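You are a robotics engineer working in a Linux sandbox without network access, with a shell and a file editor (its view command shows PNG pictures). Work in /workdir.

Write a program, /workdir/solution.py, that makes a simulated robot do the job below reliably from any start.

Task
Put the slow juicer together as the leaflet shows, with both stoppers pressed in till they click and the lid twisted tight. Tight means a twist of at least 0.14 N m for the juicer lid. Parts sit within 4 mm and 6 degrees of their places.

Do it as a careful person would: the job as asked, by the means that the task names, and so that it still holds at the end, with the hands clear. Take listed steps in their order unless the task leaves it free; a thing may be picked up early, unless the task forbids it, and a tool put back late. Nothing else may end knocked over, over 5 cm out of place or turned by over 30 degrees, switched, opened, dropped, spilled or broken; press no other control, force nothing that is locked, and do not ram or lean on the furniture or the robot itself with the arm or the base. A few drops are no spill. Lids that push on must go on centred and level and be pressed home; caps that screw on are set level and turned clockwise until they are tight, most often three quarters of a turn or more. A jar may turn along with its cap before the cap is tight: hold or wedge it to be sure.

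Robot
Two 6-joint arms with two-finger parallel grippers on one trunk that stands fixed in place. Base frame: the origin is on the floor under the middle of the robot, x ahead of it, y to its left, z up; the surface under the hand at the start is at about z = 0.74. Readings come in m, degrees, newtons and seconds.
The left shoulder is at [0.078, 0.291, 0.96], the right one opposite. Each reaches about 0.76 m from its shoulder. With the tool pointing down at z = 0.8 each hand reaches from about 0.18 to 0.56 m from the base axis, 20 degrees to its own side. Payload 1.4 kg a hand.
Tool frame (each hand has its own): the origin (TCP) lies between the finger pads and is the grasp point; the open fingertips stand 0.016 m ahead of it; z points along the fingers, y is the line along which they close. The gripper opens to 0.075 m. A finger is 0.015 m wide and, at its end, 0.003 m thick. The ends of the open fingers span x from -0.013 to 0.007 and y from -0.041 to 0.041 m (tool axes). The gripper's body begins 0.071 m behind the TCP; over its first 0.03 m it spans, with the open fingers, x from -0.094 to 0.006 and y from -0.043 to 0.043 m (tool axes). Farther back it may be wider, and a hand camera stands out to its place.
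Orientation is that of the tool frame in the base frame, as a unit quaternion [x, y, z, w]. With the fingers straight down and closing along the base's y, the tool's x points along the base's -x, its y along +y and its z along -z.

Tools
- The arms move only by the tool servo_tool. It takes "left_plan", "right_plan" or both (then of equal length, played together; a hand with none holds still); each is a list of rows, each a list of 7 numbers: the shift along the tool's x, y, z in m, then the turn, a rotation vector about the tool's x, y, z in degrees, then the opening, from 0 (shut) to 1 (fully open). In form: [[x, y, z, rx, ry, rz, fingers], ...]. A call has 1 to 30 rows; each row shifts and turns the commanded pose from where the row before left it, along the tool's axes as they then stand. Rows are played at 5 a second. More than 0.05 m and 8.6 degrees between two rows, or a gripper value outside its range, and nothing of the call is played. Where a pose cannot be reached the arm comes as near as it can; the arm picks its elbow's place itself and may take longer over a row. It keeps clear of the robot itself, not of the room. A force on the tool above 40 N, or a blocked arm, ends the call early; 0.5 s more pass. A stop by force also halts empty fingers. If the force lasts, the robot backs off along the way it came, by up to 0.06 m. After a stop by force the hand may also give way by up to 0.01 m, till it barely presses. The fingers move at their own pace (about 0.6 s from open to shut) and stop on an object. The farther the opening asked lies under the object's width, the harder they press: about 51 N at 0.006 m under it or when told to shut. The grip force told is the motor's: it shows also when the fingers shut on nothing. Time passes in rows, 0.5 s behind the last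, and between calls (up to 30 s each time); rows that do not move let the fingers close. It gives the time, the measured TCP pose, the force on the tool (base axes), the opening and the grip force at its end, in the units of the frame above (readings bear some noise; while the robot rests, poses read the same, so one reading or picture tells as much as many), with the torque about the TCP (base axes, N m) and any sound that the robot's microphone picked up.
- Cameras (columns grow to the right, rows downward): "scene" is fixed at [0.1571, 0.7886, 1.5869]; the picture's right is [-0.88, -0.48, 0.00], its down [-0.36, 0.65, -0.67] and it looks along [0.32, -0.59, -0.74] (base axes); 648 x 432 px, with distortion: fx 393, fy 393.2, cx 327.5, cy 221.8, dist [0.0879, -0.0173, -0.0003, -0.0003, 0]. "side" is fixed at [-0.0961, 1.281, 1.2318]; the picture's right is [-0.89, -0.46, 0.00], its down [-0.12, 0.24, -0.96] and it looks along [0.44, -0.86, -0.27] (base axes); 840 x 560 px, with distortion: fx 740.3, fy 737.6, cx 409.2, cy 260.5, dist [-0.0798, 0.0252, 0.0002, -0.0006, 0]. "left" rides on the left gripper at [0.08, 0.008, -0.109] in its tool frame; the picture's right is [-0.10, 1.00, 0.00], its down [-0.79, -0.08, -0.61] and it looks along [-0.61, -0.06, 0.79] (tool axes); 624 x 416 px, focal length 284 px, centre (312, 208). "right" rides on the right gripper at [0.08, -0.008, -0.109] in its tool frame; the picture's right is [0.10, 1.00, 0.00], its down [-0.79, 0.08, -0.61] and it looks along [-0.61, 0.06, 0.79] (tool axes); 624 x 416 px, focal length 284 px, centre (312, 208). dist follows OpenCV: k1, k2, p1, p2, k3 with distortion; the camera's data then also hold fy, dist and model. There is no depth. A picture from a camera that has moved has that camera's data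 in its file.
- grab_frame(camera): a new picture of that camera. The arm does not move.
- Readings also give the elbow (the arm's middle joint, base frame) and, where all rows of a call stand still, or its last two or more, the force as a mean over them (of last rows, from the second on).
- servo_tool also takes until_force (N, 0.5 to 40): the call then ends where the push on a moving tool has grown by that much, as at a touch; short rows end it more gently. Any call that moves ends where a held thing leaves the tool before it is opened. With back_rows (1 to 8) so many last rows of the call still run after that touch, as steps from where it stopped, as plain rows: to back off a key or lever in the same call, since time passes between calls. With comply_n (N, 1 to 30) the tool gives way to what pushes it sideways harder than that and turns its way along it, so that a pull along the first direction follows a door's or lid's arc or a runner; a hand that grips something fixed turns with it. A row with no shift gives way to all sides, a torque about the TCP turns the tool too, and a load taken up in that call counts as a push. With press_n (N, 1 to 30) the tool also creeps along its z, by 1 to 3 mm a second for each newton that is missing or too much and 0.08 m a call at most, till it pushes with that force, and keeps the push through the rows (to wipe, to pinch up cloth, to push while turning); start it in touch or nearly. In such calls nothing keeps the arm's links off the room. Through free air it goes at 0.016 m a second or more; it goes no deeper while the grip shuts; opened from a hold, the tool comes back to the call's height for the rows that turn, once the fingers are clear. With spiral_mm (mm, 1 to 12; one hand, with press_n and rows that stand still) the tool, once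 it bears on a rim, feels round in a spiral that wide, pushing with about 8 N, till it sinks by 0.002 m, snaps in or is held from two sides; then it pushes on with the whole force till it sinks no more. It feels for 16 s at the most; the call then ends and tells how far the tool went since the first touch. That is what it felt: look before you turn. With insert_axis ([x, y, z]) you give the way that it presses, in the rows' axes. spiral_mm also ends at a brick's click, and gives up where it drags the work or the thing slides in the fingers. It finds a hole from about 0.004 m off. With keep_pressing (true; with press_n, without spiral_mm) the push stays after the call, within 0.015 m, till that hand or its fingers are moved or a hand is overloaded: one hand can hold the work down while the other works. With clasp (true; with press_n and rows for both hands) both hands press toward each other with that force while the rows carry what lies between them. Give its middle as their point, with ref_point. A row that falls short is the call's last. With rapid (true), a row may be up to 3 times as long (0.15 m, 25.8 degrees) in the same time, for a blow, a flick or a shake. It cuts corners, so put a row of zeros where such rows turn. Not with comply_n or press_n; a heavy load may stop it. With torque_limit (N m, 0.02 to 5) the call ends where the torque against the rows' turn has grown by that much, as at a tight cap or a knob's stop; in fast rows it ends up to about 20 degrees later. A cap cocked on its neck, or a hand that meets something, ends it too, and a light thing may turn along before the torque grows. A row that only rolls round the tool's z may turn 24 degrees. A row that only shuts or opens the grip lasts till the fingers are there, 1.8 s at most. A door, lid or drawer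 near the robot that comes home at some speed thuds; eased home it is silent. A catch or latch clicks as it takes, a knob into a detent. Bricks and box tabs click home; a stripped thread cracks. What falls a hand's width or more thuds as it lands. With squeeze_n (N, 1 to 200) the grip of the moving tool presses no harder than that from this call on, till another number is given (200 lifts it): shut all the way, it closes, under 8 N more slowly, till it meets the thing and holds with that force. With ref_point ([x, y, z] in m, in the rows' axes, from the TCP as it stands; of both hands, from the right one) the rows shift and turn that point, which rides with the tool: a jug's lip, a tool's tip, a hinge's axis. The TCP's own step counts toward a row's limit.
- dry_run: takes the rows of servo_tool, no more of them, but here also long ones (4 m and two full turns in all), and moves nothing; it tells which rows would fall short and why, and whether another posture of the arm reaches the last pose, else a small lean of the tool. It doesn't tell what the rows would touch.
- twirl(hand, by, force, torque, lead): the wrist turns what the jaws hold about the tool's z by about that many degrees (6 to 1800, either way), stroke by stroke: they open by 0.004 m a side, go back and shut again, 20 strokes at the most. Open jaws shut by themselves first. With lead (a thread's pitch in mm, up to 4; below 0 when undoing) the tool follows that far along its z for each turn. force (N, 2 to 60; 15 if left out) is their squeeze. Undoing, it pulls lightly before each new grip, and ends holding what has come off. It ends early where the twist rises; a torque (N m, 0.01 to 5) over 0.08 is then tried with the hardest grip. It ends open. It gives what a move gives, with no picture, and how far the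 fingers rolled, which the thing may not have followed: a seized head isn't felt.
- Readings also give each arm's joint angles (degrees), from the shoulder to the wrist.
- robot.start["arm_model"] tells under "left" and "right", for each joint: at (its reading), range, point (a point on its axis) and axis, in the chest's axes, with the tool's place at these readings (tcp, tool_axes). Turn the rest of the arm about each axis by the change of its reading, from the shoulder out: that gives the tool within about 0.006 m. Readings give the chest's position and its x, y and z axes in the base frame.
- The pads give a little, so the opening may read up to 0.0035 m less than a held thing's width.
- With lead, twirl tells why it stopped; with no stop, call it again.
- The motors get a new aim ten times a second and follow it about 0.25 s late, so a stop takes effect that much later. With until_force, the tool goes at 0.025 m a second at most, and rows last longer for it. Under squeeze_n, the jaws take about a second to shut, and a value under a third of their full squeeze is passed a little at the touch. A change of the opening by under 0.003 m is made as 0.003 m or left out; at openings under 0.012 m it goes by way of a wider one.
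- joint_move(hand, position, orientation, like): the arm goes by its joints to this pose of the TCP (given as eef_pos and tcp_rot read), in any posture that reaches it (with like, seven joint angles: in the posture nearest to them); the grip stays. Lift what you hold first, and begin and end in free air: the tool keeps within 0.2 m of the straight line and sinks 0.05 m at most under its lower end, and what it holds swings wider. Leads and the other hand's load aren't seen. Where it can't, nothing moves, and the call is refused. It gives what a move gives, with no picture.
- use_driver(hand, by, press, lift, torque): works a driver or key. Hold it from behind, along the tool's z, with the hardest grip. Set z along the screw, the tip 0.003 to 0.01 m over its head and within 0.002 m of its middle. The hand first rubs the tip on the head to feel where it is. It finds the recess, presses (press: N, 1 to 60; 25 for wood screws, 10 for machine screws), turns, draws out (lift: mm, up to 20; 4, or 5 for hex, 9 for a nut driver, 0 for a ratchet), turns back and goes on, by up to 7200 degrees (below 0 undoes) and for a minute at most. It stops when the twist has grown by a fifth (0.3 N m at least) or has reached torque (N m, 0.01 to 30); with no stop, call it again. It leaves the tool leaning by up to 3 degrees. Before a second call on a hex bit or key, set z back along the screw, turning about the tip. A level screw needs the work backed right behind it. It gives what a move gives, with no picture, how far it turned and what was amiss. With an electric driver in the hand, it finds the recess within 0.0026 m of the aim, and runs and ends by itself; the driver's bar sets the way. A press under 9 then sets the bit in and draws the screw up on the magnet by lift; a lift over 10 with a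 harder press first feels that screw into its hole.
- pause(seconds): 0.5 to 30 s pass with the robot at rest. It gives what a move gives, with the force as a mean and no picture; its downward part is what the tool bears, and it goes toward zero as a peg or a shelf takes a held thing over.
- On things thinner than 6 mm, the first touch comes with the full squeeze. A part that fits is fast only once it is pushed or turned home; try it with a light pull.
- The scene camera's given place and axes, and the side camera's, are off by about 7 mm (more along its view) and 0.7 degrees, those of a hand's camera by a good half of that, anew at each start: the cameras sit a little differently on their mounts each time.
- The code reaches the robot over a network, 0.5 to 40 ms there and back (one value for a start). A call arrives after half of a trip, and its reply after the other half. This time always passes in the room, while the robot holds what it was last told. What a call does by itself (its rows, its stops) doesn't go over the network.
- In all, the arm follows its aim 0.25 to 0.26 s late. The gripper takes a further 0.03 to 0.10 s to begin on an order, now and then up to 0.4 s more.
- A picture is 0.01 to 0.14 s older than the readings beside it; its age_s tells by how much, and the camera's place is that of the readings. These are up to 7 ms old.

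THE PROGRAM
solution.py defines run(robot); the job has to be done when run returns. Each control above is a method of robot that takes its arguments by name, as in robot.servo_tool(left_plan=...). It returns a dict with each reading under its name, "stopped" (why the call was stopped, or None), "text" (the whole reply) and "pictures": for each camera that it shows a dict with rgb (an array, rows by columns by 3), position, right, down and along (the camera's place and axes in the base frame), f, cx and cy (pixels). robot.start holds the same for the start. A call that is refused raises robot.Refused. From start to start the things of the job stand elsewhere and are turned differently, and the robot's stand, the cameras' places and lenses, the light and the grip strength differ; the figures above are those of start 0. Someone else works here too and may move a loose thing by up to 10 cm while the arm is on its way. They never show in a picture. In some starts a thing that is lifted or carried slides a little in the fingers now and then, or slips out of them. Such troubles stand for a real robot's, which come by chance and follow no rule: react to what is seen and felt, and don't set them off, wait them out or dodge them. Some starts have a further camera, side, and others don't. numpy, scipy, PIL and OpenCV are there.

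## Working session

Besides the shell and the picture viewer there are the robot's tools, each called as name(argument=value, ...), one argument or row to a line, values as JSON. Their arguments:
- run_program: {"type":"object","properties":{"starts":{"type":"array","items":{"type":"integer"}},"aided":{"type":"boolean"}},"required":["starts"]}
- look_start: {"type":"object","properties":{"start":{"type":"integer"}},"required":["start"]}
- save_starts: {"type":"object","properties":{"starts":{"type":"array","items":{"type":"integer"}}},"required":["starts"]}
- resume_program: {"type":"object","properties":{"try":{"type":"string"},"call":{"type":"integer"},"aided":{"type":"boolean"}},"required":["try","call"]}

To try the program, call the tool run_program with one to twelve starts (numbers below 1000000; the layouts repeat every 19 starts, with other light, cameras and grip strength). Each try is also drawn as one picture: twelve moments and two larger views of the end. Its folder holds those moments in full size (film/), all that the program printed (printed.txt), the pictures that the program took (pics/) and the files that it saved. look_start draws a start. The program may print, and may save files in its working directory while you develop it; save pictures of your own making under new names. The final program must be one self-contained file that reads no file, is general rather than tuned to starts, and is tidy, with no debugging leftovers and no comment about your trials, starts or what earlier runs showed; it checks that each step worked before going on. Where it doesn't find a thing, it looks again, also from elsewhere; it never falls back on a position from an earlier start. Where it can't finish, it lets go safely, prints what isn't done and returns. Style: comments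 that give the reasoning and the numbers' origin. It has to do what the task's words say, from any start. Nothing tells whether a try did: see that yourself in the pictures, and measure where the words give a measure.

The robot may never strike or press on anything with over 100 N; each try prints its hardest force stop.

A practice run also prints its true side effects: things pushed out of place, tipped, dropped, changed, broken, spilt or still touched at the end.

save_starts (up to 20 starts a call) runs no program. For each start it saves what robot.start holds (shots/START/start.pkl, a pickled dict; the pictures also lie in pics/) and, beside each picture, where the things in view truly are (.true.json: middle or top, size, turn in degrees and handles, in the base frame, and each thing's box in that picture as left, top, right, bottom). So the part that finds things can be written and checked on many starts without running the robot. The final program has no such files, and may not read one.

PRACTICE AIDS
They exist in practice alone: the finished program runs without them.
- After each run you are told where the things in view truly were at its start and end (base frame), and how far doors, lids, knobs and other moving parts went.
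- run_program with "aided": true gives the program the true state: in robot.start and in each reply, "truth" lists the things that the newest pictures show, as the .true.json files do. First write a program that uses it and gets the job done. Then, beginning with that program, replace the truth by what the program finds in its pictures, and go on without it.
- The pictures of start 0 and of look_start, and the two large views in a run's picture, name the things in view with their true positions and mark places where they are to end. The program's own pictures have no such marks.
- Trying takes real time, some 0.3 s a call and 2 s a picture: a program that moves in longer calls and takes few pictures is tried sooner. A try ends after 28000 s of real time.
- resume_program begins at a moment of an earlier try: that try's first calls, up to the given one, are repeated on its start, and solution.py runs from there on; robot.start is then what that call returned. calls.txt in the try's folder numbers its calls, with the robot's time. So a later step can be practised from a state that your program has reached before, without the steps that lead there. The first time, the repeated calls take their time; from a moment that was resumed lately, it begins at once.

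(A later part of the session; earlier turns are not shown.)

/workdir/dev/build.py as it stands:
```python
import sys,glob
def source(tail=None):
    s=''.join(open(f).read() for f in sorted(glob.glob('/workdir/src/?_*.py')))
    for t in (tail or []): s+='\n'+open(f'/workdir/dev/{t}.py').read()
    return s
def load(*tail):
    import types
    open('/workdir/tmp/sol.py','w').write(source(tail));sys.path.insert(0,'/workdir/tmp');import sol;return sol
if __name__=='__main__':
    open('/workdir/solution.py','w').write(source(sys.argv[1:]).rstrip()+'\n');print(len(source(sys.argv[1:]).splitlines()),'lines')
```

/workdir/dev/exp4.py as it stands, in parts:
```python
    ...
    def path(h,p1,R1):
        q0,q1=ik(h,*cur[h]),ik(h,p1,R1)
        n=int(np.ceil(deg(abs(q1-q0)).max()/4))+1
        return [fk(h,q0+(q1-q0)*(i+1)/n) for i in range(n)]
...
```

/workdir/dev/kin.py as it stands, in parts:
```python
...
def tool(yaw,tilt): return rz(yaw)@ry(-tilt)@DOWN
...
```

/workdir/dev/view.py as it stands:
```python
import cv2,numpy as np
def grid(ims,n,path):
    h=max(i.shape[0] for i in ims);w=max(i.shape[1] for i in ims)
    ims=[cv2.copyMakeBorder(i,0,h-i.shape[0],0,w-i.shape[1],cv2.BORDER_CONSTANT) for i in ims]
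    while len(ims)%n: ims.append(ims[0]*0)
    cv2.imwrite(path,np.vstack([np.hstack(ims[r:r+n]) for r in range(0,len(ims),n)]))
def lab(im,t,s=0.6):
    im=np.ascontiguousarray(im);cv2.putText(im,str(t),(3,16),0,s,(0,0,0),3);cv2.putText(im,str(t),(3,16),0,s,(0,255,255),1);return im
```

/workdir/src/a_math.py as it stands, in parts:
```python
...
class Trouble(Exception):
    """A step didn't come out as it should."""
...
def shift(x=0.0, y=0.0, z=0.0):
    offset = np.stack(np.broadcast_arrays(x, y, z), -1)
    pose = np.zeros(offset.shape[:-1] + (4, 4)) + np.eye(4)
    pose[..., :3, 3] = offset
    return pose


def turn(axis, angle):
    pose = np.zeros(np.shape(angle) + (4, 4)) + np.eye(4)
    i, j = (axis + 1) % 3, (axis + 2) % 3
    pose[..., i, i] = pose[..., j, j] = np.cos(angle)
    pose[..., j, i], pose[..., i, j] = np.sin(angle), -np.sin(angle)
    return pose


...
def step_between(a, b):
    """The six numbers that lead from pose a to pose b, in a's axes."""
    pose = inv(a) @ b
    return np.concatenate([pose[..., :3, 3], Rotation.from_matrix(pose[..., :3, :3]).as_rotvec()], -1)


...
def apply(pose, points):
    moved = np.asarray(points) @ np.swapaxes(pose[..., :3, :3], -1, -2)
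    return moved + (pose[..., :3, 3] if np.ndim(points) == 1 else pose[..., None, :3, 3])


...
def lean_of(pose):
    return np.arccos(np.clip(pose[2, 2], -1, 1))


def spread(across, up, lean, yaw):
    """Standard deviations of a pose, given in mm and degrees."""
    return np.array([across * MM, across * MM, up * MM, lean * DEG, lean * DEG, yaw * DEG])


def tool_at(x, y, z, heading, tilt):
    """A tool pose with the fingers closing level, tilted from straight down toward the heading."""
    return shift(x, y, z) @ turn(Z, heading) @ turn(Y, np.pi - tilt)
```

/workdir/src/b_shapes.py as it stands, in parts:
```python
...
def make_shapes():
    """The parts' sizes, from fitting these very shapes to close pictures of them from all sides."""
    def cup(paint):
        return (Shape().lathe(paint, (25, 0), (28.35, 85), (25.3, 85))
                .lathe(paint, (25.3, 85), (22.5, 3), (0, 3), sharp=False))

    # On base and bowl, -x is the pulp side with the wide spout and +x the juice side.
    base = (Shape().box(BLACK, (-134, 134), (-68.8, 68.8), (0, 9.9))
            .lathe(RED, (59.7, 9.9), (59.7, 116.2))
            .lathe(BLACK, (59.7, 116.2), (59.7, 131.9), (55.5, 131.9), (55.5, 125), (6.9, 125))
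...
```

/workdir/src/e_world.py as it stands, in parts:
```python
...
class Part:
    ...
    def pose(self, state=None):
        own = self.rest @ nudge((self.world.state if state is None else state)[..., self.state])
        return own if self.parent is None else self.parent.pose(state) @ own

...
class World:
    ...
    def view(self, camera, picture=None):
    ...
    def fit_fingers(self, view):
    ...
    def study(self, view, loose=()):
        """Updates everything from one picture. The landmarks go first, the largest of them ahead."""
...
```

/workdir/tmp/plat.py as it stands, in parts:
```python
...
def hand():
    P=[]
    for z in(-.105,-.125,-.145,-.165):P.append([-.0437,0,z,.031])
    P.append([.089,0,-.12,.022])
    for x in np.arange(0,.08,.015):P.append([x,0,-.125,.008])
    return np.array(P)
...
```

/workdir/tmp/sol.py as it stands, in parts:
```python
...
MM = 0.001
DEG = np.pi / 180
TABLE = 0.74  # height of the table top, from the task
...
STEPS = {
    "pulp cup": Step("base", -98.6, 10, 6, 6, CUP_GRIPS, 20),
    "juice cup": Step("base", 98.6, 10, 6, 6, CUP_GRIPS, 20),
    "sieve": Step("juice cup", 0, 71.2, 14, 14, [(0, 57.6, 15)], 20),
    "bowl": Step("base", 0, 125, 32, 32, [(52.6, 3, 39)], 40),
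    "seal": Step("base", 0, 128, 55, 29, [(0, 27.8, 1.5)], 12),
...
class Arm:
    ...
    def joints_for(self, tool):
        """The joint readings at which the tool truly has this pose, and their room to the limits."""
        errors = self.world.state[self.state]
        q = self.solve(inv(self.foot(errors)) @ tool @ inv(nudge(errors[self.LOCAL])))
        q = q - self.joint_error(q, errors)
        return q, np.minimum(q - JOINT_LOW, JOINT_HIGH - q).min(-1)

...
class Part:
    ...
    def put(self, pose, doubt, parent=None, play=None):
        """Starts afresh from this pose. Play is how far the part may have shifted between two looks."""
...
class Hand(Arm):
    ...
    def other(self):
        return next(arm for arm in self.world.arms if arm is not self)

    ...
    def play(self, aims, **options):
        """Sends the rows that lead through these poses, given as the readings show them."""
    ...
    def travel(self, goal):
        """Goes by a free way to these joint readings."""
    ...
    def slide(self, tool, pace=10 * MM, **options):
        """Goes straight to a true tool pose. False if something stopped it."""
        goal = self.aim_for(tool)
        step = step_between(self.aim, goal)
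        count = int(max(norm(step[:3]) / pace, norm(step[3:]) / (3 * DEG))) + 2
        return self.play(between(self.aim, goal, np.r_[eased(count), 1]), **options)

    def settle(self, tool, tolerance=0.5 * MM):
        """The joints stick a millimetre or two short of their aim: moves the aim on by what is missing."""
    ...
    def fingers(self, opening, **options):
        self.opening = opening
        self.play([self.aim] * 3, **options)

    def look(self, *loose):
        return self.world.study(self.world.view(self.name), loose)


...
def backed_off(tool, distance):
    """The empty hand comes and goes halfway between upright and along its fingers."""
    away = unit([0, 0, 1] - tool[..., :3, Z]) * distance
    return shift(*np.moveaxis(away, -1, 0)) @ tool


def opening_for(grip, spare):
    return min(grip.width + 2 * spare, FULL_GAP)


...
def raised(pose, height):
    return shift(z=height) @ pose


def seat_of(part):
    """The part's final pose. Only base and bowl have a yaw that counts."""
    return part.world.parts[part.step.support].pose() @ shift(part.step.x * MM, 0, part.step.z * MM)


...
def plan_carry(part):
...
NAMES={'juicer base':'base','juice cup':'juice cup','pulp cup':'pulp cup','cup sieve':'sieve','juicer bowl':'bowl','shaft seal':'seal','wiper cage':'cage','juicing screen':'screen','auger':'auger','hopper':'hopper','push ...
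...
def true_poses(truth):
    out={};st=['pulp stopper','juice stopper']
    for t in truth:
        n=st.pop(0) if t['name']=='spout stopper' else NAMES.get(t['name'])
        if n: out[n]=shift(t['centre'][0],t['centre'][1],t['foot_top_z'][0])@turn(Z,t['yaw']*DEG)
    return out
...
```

```bash
cd /workdir/src && cat > /workdir/dev/rec.py <<'E'
import pickle,time
class Rec:
    """records replies; gives the truth for printing"""
    def __init__(s,robot):
        s.robot=robot;s.start=robot.start;s.log=[];s.truth=robot.start.get('truth');s.n=0;s.pic=0;s.sounds=[]
    def __getattr__(s,name):
        f=getattr(s.robot,name)
        def call(**k):
            r=f(**k);s.n+=1
            if r.get('pictures'): s.pic+=1
            if r.get('truth'): s.truth=r['truth']
            odd={a:b for a,b in r.items() if not a.startswith(('left_','right_')) and a not in('time','text','pictures','truth','stopped','chest position','chest axes')}
            if odd or r.get('stopped'): print('   [%d]'%s.n,r.get('stopped') or '',odd or '')
            c={a:b for a,b in r.items() if a!='pictures'}
            c['pictures']={n:{a:(cv2.imencode('.png',b)[1] if a=='rgb' else b) for a,b in p.items()} for n,p in r.get('pictures',{}).items()}
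            s.log.append((name,k,c));return r
        return call
    def save(s,**more): pickle.dump(dict(start=s.start,log=s.log,**more),open('log.pkl','wb'))
def true_of(rec,part):
    ts=[t for t in rec.truth if NAMES.get(t['name'])==part.name or ('stopper' in part.name and 'stopper' in t['name'])]
    return min(ts,key=lambda t:norm(np.array(t['centre'])-part.pose()[:3,3])) if ts else None
def report(rec,part,tag='',fit=None,hand=None):
    b=part.world.base;s='%-9s [%d]'%(tag,rec.n)
    st=step_between(seat_of(part),part.pose()) if part.step else np.zeros(6)
    d=part.pose()[:3,3]-seat_of(part)[:3,3]
    s+=' est-seat %s lean %.1f'%(d*1000,lean_of(part.pose())/DEG) if norm(d[:2])<.03 else ''
    if rec.truth:
        t,tb=true_of(rec,part),true_of(rec,b)
        if t and tb:
            e=apply(part.pose(),[0,0,part.shape.height/2])-apply(b.pose(),[0,0,.0785])-(np.array(t['centre'])-tb['centre'])
            s+=' err %s true foot %.0f tilt %s yaw %s'%(e*1000,(t['foot_top_z'][0]-TABLE)*1000,t['tilt'],t['yaw'])
    if fit is not None: s+=' q %.2f n %d jar %.0f'%(fit.quality,fit.support,getattr(fit,'jar',-1))
    if hand: s+=' gap %.1f F %s'%(hand.gap*1000,hand.force.round(0))
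    print(s)
E
cat > /workdir/dev/exp6.py <<'E'
SURVEY=[(.22,.18,1.01,10,10),(.25,.34,1.01,30,5),(.24,.47,1.01,-30,20),(.40,.40,1.01,-30,25),(.46,.25,1.03,10,25),(.46,.10,1.05,-20,28)]
def park(h): h.travel(h.joints_for(tool_at(.22,.5*h.side,1.02,30*DEG*h.side,15*DEG))[0])
def begin(rec):
    W=World(rec)
    for n,T in true_poses(rec.truth).items(): W.parts[n].put(T,spread(2,.15,.15,1),play=spread(3,.2,.2,3))
    for h in W.arms:
        v=W.view(h.name,rec.start['pictures'][h.name]);W.fit_fingers(v);W.study(v)
    for h in W.arms: park(h);h.fingers(.004)
    for h in W.arms:
        for x,y,z,a,t in SURVEY:
            h.travel(h.joints_for(tool_at(x,y*h.side,z,a*DEG*h.side,t*DEG))[0]);h.look()
        park(h)
    return W
def take(rec,part,c):
    h=c.hand;gp=lambda:part.pose()@turn(Z,c.heading)@c.grip.tool
    h.fingers(opening_for(c.grip,9*MM))
    h.travel(h.joints_for(backed_off(gp(),.05))[0])
    f=h.look(part)[part];report(rec,part,'near',f)
    if not f.good:
        rec.pause(seconds=3);h.look();t=true_of(rec,part);print('MOVED',t);part.put(shift(*t['centre'][:2],TABLE)@turn(Z,t['yaw']*DEG),spread(2,.15,.15,2));return False
    h.slide(backed_off(gp(),.022));h.look(part)
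    h.slide(gp());h.settle(gp())
    h.fingers(0,squeeze_n=part.step.squeeze);h.play([h.aim]*3)
    part.put(part.pose(),spread(1.5,1.5,1.5,1.5),h);h.load=part;before=part.rest.copy()
    h.slide(raised(h.pose(),.04));f=h.look(part)[part]
    report(rec,part,'lifted',f,h);print('      shift in hand',step_between(before,inv(h.pose())@part.pose())/[MM,MM,MM,DEG,DEG,DEG])
    return True
def tool_for(part,c,height): return raised(seat_of(part),height)@turn(Z,c.yaw)@inv(part.pose())@c.hand.pose()
def bring(rec,part,c):
    h=c.hand;S=part.step
    h.travel(h.joints_for(tool_for(part,c,(S.over+15)*MM))[0]);f=h.look(part)[part];report(rec,part,'over',f)
    h.slide(tool_for(part,c,(S.entry+5)*MM))
    for i in range(2):
        h.settle(tool_for(part,c,(S.entry+5)*MM));f=h.look(part)[part]
    h.settle(tool_for(part,c,(S.entry+5)*MM))
    report(rec,part,'entry',f,h)
def lower(rec,part,c,to=-1,force=8):
    h=c.hand
    ok=h.slide(tool_for(part,c,to*MM),pace=4*MM,until_force=force);f=h.look(part)[part];report(rec,part,'down',f,h);return ok
def let_go(rec,part,c):
    h=c.hand;W=part.world
    h.fingers(opening_for(c.grip,5*MM));h.load=None
    part.put(part.pose(),spread(1.5,2.5,1.5,1.5),W.parts[part.step.support],spread(1,1,1,1))
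    h.slide(backed_off(h.pose(),.05));f=h.look(part)[part];report(rec,part,'left',f)
def one(rec,W,n):
    part=W.parts[n]
    while True:
        c=plan_carry(part);print('==',n,c.hand.name,'tilt %.0f cost %.1f'%(np.arccos(-c.grip.tool[2,2])/DEG,c.cost),'call',rec.n)
        if not np.isfinite(c.cost): raise Trouble('no plan')
        if norm(c.hand.other.pose()[:2,3]-[.22,.5*c.hand.other.side])>.05: park(c.hand.other)
        if take(rec,part,c): return part,c
def guarded(body):
    def run(robot):
        rec=Rec(robot);t0=time.time();box={}
        try: body(rec,box)
        except Exception:
            import traceback;print(traceback.format_exc()[-700:])
        rec.save();print('calls',rec.n,'pics',rec.pic,'real %.0f cpu %.0f'%(time.time()-t0,time.process_time()))
    return run
E
cat > /workdir/dev/run6.py <<'E'
@guarded
def run(rec,box):
    W=begin(rec)
    for n in list(STEPS)[:8]:
        part,c=one(rec,W,n);bring(rec,part,c);lower(rec,part,c);let_go(rec,part,c)
E
cd /workdir; python3 dev/build.py aid rec exp6 run6; python3 -c "import solution"
```

```text
1211 lines
```

run_program(
  starts=[11],
  aided=true,
)

```text
start 11: the program ran to its end; ended at 446 s after 245 calls; force stops 0; side effects: none; picture: runs/008_start11/film.png
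truly, at the start (base frame, m): juicer base middle [0.501, 0.04, 0.818], turned -89.0 degrees; juice cup middle [0.355, -0.394, 0.783], turned -177.0 degrees; pulp cup middle [0.367, 0.052, 0.783], turned -112.0 degrees; cup sieve middle [0.373, -0.115, 0.752], turned 153.0 degrees; juicer bowl middle [0.577, 0.321, 0.769], turned -111.0 degrees; shaft seal middle [0.282, 0.148, 0.744], turned 118.0 degrees; wiper cage middle [0.342, 0.299, 0.773], turned -119.0 degrees; juicing screen middle [0.376, 0.461, 0.779], turned -4.0 degrees; auger middle [0.301, -0.22, 0.784], turned 60.0 degrees; hopper middle [0.564, -0.391, 0.762], turned 162.0 degrees; pusher middle [0.275, -0.052, 0.788], turned -124.0 degrees; spout stopper middle [0.388, -0.201, 0.75], turned -2.0 degrees; spout stopper middle [0.271, -0.118, 0.75], turned -99.0 degrees; juicer lid middle [0.541, -0.208, 0.792], turned 24.0 degrees
truly, at the end (base frame, m): juicer base middle [0.501, 0.04, 0.818], turned -89.0 degrees; juice cup middle [0.502, -0.057, 0.795], turned -99.0 degrees; pulp cup middle [0.5, 0.138, 0.795], turned -129.0 degrees; cup sieve middle [0.501, -0.058, 0.836], turned 161.0 degrees; juicer bowl middle [0.501, 0.04, 0.894], turned -89.0 degrees; shaft seal middle [0.501, 0.04, 0.895], turned 146.0 degrees; wiper cage middle [0.295, 0.218, 0.773], turned -118.0 degrees; juicing screen middle [0.376, 0.461, 0.779], turned -4.0 degrees; auger middle [0.301, -0.22, 0.784], turned 60.0 degrees; hopper middle [0.564, -0.391, 0.762], turned 162.0 degrees; pusher middle [0.275, -0.052, 0.788], turned -124.0 degrees; spout stopper middle [0.388, -0.201, 0.75], turned -2.0 degrees; spout stopper middle [0.271, -0.118, 0.75], turned -99.0 degrees; juicer lid middle [0.541, -0.208, 0.792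], turned 24.0 degrees
tool's z of": [120.0, -130.0]}
   [226]  {"left joints allow a turn about the tool's z of": [120.0, -130.0]}
   [227]  {"left joints allow a turn about the tool's z of": [120.0, -130.0]}
   [228]  {"left joints allow a turn about the tool's z of": [120.0, -130.0]}
   [229]  {"left joints allow a turn about the tool's z of": [120.0, -130.0]}
   [230]  {'taken': ''}
lifted    [230] err [46.6 82.3 40.2] true foot 0 tilt 0 yaw -118.0 q 0.03 n 542 jar -1 gap 0.0 F [-1.  0.  0.]
      shift in hand [0. 0. 0. 0. 0. 0.]
   [231]  {"left joints allow a turn about the tool's z of": [120.0, -120.0]}
   [232]  {"left joints allow a turn about the tool's z of": [120.0, -110.0]}
   [233]  {'taken': ''}
over      [233] est-seat [ 2.1  1.1 74.4] lean 1.2 err [ 208.  -176.8  201.7] true foot 0 tilt 0 yaw -118.0 q 0.08 n 540 jar -1
   [234]  {"left joints allow a turn about the tool's z of": [120.0, -110.0]}
   [235]  {"left joints allow a turn about the tool's z of": [120.0, -110.0]}
   [236]  {"left joints allow a turn about the tool's z of": [120.0, -110.0]}
   [237]  {"left joints allow a turn about the tool's z of": [120.0, -110.0]}
   [238]  {"left joints allow a turn about the tool's z of": [120.0, -110.0]}
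   [239]  {'taken': ''}
   [240]  {'taken': ''}
entry     [240] est-seat [ 0.3  0.3 60.1] lean 0.2 err [ 206.6 -178.1  187.4] true foot 0 tilt 0 yaw -118.0 q 0.09 n 528 jar -1 gap 0.0 F [-1. -0. -1.]
   [241]  {"left joints allow a turn about the tool's z of": [120.0, -110.0]}
   [242]  {'taken': ''}
down      [242] est-seat [-0.9 -0.8  1.3] lean 0.4 err [ 205.5 -178.9  128.6] true foot 0 tilt 0 yaw -118.0 q 0.09 n 555 jar -1 gap 0.0 F [ 1. -1.  0.]
   [243]  {"left joints allow a turn about the tool's z of": [120.0, -110.0]}
   [244]  {"left joints allow a turn about the tool's z of": [120.0, -110.0]}
   [245]  {'taken': ''}
left      [245] est-seat [-0.9 -1.4  2. ] lean 0.6 err [ 205.4 -179.5  129.3] true foot 0 tilt 0 yaw -118.0 q 0.08 n 514 jar -1
== screen left tilt 10 cost inf call 245
Traceback (most recent call last):
  File "solution.py", line 1201, in run
    try: body(rec,box)
         ~~~~^^^^^^^^^
  File "solution.py", line 1211, in run
    part,c=one(rec,W,n);bring(rec,part,c);lower(rec,part,c);let_go(rec,part,c)
           ~~~^^^^^^^^^
  File "solution.py", line 1195, in one
    if not np.isfinite(c.cost): raise Trouble('no plan')
                                ^^^^^^^^^^^^^^^^^^^^^^^^
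<run_path>.Trouble: no plan

calls 245 pics 60 real 399 cpu 21
```

```bash
cd /workdir; grep -v "allow a turn\|'taken': ''}" runs/008_start11/printed.txt | head -60; python3 - <<'E'
import pickle
d=pickle.load(open('runs/008_start11/log.pkl','rb'))
n,k,r=d['log'][60];print(n,k);print(r['text'][:1500])
E
```

```text
== pulp cup left tilt 35 cost 1.3 call 40
near      [44] err [-0.6 -0.2 -1.2] true foot 0 tilt 0 yaw -112.0 q 0.50 n 114 jar 3
lifted    [52] err [-0.6 -1.1 -0.7] true foot 38 tilt 1 yaw -112.0 q 0.57 n 127 jar 1 gap 55.2 F [ 1.  1. -1.]
      shift in hand [ 1.   0.1  0.5 -0.2 -0.5 -0. ]
over      [55] est-seat [ 0.2  1.4 20.6] lean 0.5 err [ 0.4 -0.2 -0.5] true foot 31 tilt 1 yaw -129.0 q 0.39 n 106 jar -1
entry     [69] est-seat [ 0.5 -0.1 10.7] lean 0.1 err [ 0.4  0.4 -0.3] true foot 21 tilt 0 yaw -129.0 q 0.38 n 103 jar -1 gap 55.2 F [-0.  1. -1.]
down      [71] est-seat [ 1.8 -1.6  1.2] lean 0.2 err [ 0.8  0.  -1.9] true foot 12 tilt 0 yaw -129.0 q 0.41 n 93 jar 1 gap 55.2 F [-2.  2.  4.]
left      [74] est-seat [ 0.9 -0.5  1.5] lean 0.5 err [-0.1  0.3 -1.5] true foot 12 tilt 0 yaw -129.0 q 0.52 n 109 jar 1
== juice cup right tilt 25 cost 1.3 call 74
near      [80] err [-1.2 -2.1 -1.1] true foot 0 tilt 0 yaw -177.0 q 0.51 n 71 jar 4
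lifted    [91] err [-1.6 -2.2  0.6] true foot 39 tilt 0 yaw -177.0 q 0.51 n 73 jar 1 gap 55.5 F [ 0.  1. -0.]
      shift in hand [0.4 0.3 1.1 0.3 0.5 0. ]
over      [94] est-seat [-0.8 -0.9 21.2] lean 0.3 err [-0.9 -0.5  1.2] true foot 29 tilt 1 yaw -99.0 q 0.54 n 74 jar 1
entry     [102] est-seat [ 0.1 -0.3 10.7] lean 0.1 err [-0.2 -2.   0.8] true foot 19 tilt 1 yaw -99.0 q 0.55 n 75 jar 1 gap 55.5 F [ 0. -0. -2.]
down      [104] est-seat [-1.3 -0.3  2.7] lean 0.2 err [-0.5 -1.9 -0.1] true foot 12 tilt 1 yaw -99.0 q 0.61 n 67 jar 6 gap 55.5 F [ 1. -0.  6.]
left      [107] est-seat [-1.2 -2.1  2.9] lean 0.2 err [-0.5 -3.7  0. ] true foot 12 tilt 0 yaw -99.0 q 0.68 n 67 jar 2
== sieve right tilt 30 cost 1.1 call 107
near      [111] err [-0.9 -1.3 -0.4] true foot 0 tilt 0 yaw 153.0 q 0.64 n 192 jar 1
lifted    [119] err [-0.8 -0.9 -0.9] true foot 39 tilt 0 yaw 153.0 q 0.46 n 207 jar 0 gap 57.0 F [ 0. -0. -0.]
      shift in hand [ 0.2  0.6  0.1 -0.1  0.1  0. ]
over      [122] est-seat [ 1.5 -0.1 30.2] lean 0.5 err [-0.1 -1.3 -0.6] true foot 114 tilt 1 yaw 161.0 q 0.47 n 209 jar 1
entry     [133] est-seat [ 0.2  0.1 19.3] lean 0.3 err [-0.9 -2.1 -0.5] true foot 103 tilt 0 yaw 161.0 q 0.46 n 210 jar 0 gap 57.0 F [-2. -0. -0.]
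down      [135] est-seat [ 0.   0.4 -1. ] lean 0.5 err [-0.2 -1.8 -0.8] true foot 83 tilt 0 yaw 161.0 q 0.42 n 208 jar 0 gap 57.0 F [-3. -2.  0.]
left      [138] est-seat [ 0.2  0.4 -0.5] lean 0.3 err [-0.2 -1.9 -0.4] true foot 83 tilt 0 yaw 161.0 q 0.55 n 197 jar 0
== bowl left tilt 25 cost 2.3 call 138
near      [144] err [-0.   0.6 -0.8] true foot 0 tilt 0 yaw -111.0 q 0.57 n 291 jar 2
lifted    [156] err [-0.4  1.5 -0.7] true foot 36 tilt 1 yaw -111.0 q 0.58 n 326 jar 1 gap 3.8 F [ 0.  0. -1.]
      shift in hand [-0.9 -0.2  0.6  0.3 -0.1 -0.4]
over      [159] est-seat [-1.9  1.3 45.2] lean 0.8 err [-0.3  0.3  0.7] true foot 168 tilt 1 yaw -89.0 q 0.61 n 334 jar 0
entry     [177] est-seat [-0.2 -0.5 39. ] lean 0.1 err [-1.  -0.5 -0.5] true foot 163 tilt 1 yaw -89.0 q 0.61 n 329 jar 0 gap 3.8 F [-3.  1. -2.]
down      [179] est-seat [0.2 0.1 0.4] lean 0.2 err [-0.5  0.2 -1.1] true foot 125 tilt 1 yaw -89.0 q 0.61 n 263 jar 4 gap 3.8 F [-3.  0.  0.]
left      [182] est-seat [-0.2 -0.4  0.5] lean 0.4 err [-0.2 -0.2  0. ] true foot 125 tilt 0 yaw -89.0 q 0.61 n 219 jar 0
== seal left tilt 25 cost 5.1 call 182
near      [186] err [-1.4  0.4 -1.1] true foot 0 tilt 0 yaw 118.0 q 0.72 n 63 jar 2
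lifted    [198] err [ 0.   0.5 -1.4] true foot 40 tilt 0 yaw 119.0 q 0.39 n 41 jar -1 gap 21.0 F [ 1.  0. -1.]
      shift in hand [-0. -0. -0. -0. -0. -0.]
over      [201] est-seat [ 0.7 -3.8 72.4] lean 0.3 err [ 0.9  0.3 -1.3] true foot 200 tilt 1 yaw 142.0 q 0.29 n 42 jar -1
entry     [209] est-seat [ 0.1 -0.2 34.3] lean 0.3 err [ 0.3 -0.1 -1.4] true foot 163 tilt 1 yaw 143.0 q 0.35 n 40 jar -1 gap 21.0 F [-3.  1. -1.]
down      [211] est-seat [ 2.  -1.1 20.3] lean 4.2 err [ 2.4 -1.2 -3.4] true foot 148 tilt 10 yaw 146.0 q 0.45 n 37 jar 14 gap 25.6 F [-5.  3. -2.]
left      [214] est-seat [ 1.  -0.3 20.6] lean 5.1 err [ 1.5 -0.4 -3.1] true foot 148 tilt 10 yaw 146.0 q 0.74 n 55 jar 4
== cage left tilt 30 cost 3.4 call 214
near      [218] err [-0.7  0.8 -0.7] true foot 0 tilt 0 yaw -119.0 q 0.62 n 498 jar 2
lifted    [230] err [46.6 82.3 40.2] true foot 0 tilt 0 yaw -118.0 q 0.03 n 542 jar -1 gap 0.0 F [-1.  0.  0.]
      shift in hand [0. 0. 0. 0. 0. 0.]
over      [233] est-seat [ 2.1  1.1 74.4] lean 1.2 err [ 208.  -176.8  201.7] true foot 0 tilt 0 yaw -118.0 q 0.08 n 540 jar -1
entry     [240] est-seat [ 0.3  0.3 60.1] lean 0.2 err [ 206.6 -178.1  187.4] true foot 0 tilt 0 yaw -118.0 q 0.09 n 528 jar -1 gap 0.0 F [-1. -0. -1.]
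down      [242] est-seat [-0.9 -0.8  1.3] lean 0.4 err [ 205.5 -178.9  128.6] true foot 0 tilt 0 yaw -118.0 q 0.09 n 555 jar -1 gap 0.0 F [ 1. -1.  0.]
left      [245] est-seat [-0.9 -1.4  2. ] lean 0.6 err [ 205.4 -179.5  129.3] true foot 0 tilt 0 yaw -118.0 q 0.08 n 514 jar -1
== screen left tilt 10 cost inf call 245
Traceback (most recent call last):
  File "solution.py", line 1201, in run
    try: body(rec,box)
         ~~~~^^^^^^^^^
  File "solution.py", line 1211, in run
    part,c=one(rec,W,n);bring(rec,part,c);lower(rec,part,c);let_go(rec,part,c)
           ~~~^^^^^^^^^
  File "solution.py", line 1195, in one
    if not np.isfinite(c.cost): raise Trouble('no plan')
                                ^^^^^^^^^^^^^^^^^^^^^^^^
<run_path>.Trouble: no plan
servo_tool {'left_plan': [[0.0013343177019052854, -7.831240040784282e-05, 0.0003522956218614537, -0.0704501185621674, -0.04259312502534563, -0.14298442700865996, 0.0], [0.0, 5.551115123125783e-17, 0.0, 2.8110662265080954e-15, 7.620112099747213e-16, -2.931914817514563e-16, 0.0]]}
time: 162.5
left_eef_pos: [0.4972, 0.1406, 0.8412]
left_tcp_rot: [0.416, 0.856, -0.129, 0.279]
left_wrist_force: [0.7, 0.2, 0.1]
left_ft_torque: [-0.01, 0.02, 0.0]
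left_finger_gap: 0.0552
left_finger_force: 16.3
left_joint angles: [15.8, 30.6, 0.0, 102.0, 16.8, 70.4, -30.6]
left_elbow: [0.2091, 0.2581, 1.1871]
right_eef_pos: [0.219, -0.5033, 1.0217]
right_tcp_rot: [0.233, 0.963, -0.048, 0.125]
right_wrist_force: [-0.3, 1.1, -0.8]
right_ft_torque: [-0.02, -0.02, 0.02]
right_finger_gap: 0.0034
right_finger_force: 0.0
right_joint angles: [-50.9, -7.2, 0.0, 101.1, 71.3, 85.8, -23.1]
right_elbow: [0.052, -0.2899, 1.2218]
left joints allow a turn about the tool's z of: [90.0, -150.0]
chest position: [-0.0002, 0.0001, 0.96]
chest axes: [[1.0, 0.0, 0.0], [0.0, 1.0, 0.0], [0.0, 0.0, 1.0]]
```

View /workdir/runs/008_start11/film.png

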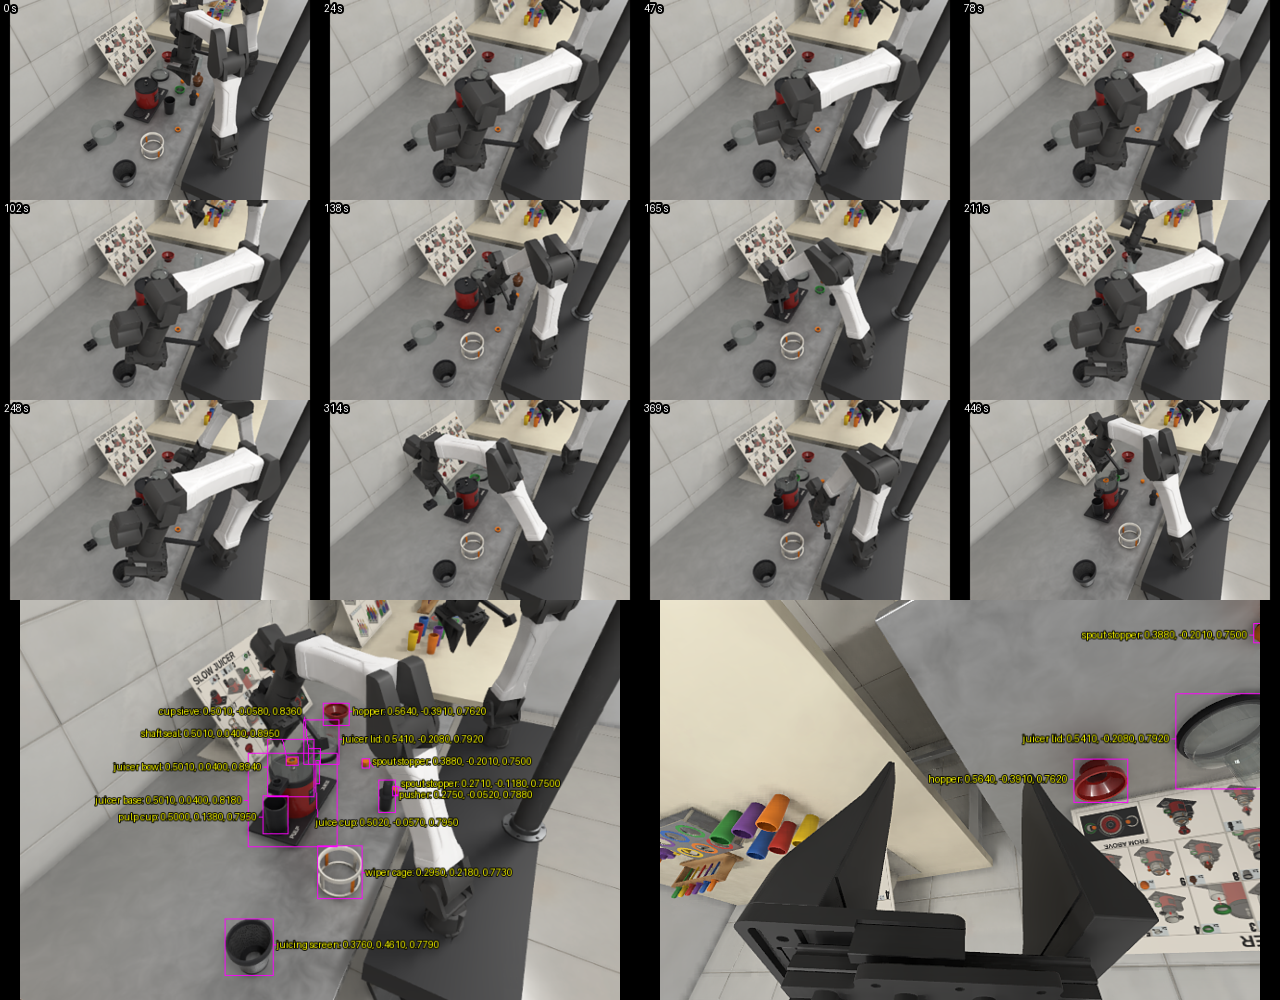

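```bash
cd /workdir; cat > dev/pics.py <<'E'
import sys,pickle,cv2,numpy as np;sys.path.insert(0,'dev')
from view import *
d=pickle.load(open(f'runs/{sys.argv[1]}/log.pkl','rb'));ims=[]
crop=eval(sys.argv[4]) if len(sys.argv)>4 else (0,624,0,416,1)
for i,(n,k,r) in enumerate(d['log'],1):
    if r['pictures'] and i in eval(sys.argv[2]):
        for c,p in r['pictures'].items():
            im=cv2.imdecode(p['rgb'],1)[:,:,::-1]
            if c in('left','right'): im=im[crop[2]:crop[3],crop[0]:crop[1]][::-1,::-1]
            ims.append(lab(cv2.resize(im,None,fx=crop[4],fy=crop[4],interpolation=cv2.INTER_CUBIC),f'{i} {c}'))
grid(ims,int(sys.argv[3]),'tmp/a.png');print(len(ims))
E
python3 dev/pics.py 008_start11 "[177,179,182,198,209,211,214,218,220]" 3 "(112,512,0,300,1.5)"
python3 - <<'E'
import pickle,collections
d=pickle.load(open('runs/008_start11/log.pkl','rb'))
t=0;A=collections.Counter();N=collections.Counter()
for i,(n,k,r) in enumerate(d['log'],1):
    if 'time' in r:
        rows=len(k.get('left_plan',k.get('right_plan',[])));key='long' if rows>12 else 'short';A[key]+=r['time']-t;N[key]+=1
        if 215<i<230 or i<12: print(i,rows,round(r['time']-t,1),end=' | ')
        t=r['time']
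    if 215<i<232 and 'truth' in r: print('\n',i,[x['centre'] for x in r['truth'] if 'cage' in x['name']])
print(A,N)
E
```

```text
8
1 24 6.0 | 2 24 5.3 | 3 3 1.5 | 4 21 4.7 | 5 21 4.7 | 6 3 1.5 | 7 21 4.9 | 8 20 4.5 | 10 24 5.6 | 216 24 5.3 | 
 216 [[0.342, 0.299, 0.773]]
217 24 5.3 | 
 217 [[0.342, 0.299, 0.773]]

 218 [[0.342, 0.299, 0.773]]
219 5 1.7 | 
 219 [[0.295, 0.218, 0.773]]

 220 [[0.295, 0.218, 0.773]]
221 5 1.8 | 
 221 [[0.295, 0.218, 0.773]]
222 2 0.9 | 
 222 [[0.295, 0.218, 0.773]]
223 2 0.9 | 
 223 [[0.295, 0.218, 0.773]]
224 2 0.9 | 
 224 [[0.295, 0.218, 0.773]]
225 2 0.9 | 
 225 [[0.295, 0.218, 0.773]]
226 2 0.9 | 
 226 [[0.295, 0.218, 0.773]]
227 3 1.7 | 
 227 [[0.295, 0.218, 0.773]]
228 3 1.1 | 
 228 [[0.295, 0.218, 0.773]]
229 7 1.9 | 
 229 [[0.295, 0.218, 0.773]]

 230 [[0.295, 0.218, 0.773]]

 231 [[0.295, 0.218, 0.773]]
Counter({'long': 271.70000000000016, 'short': 174.09999999999985}) Counter({'short': 129, 'long': 56})
```

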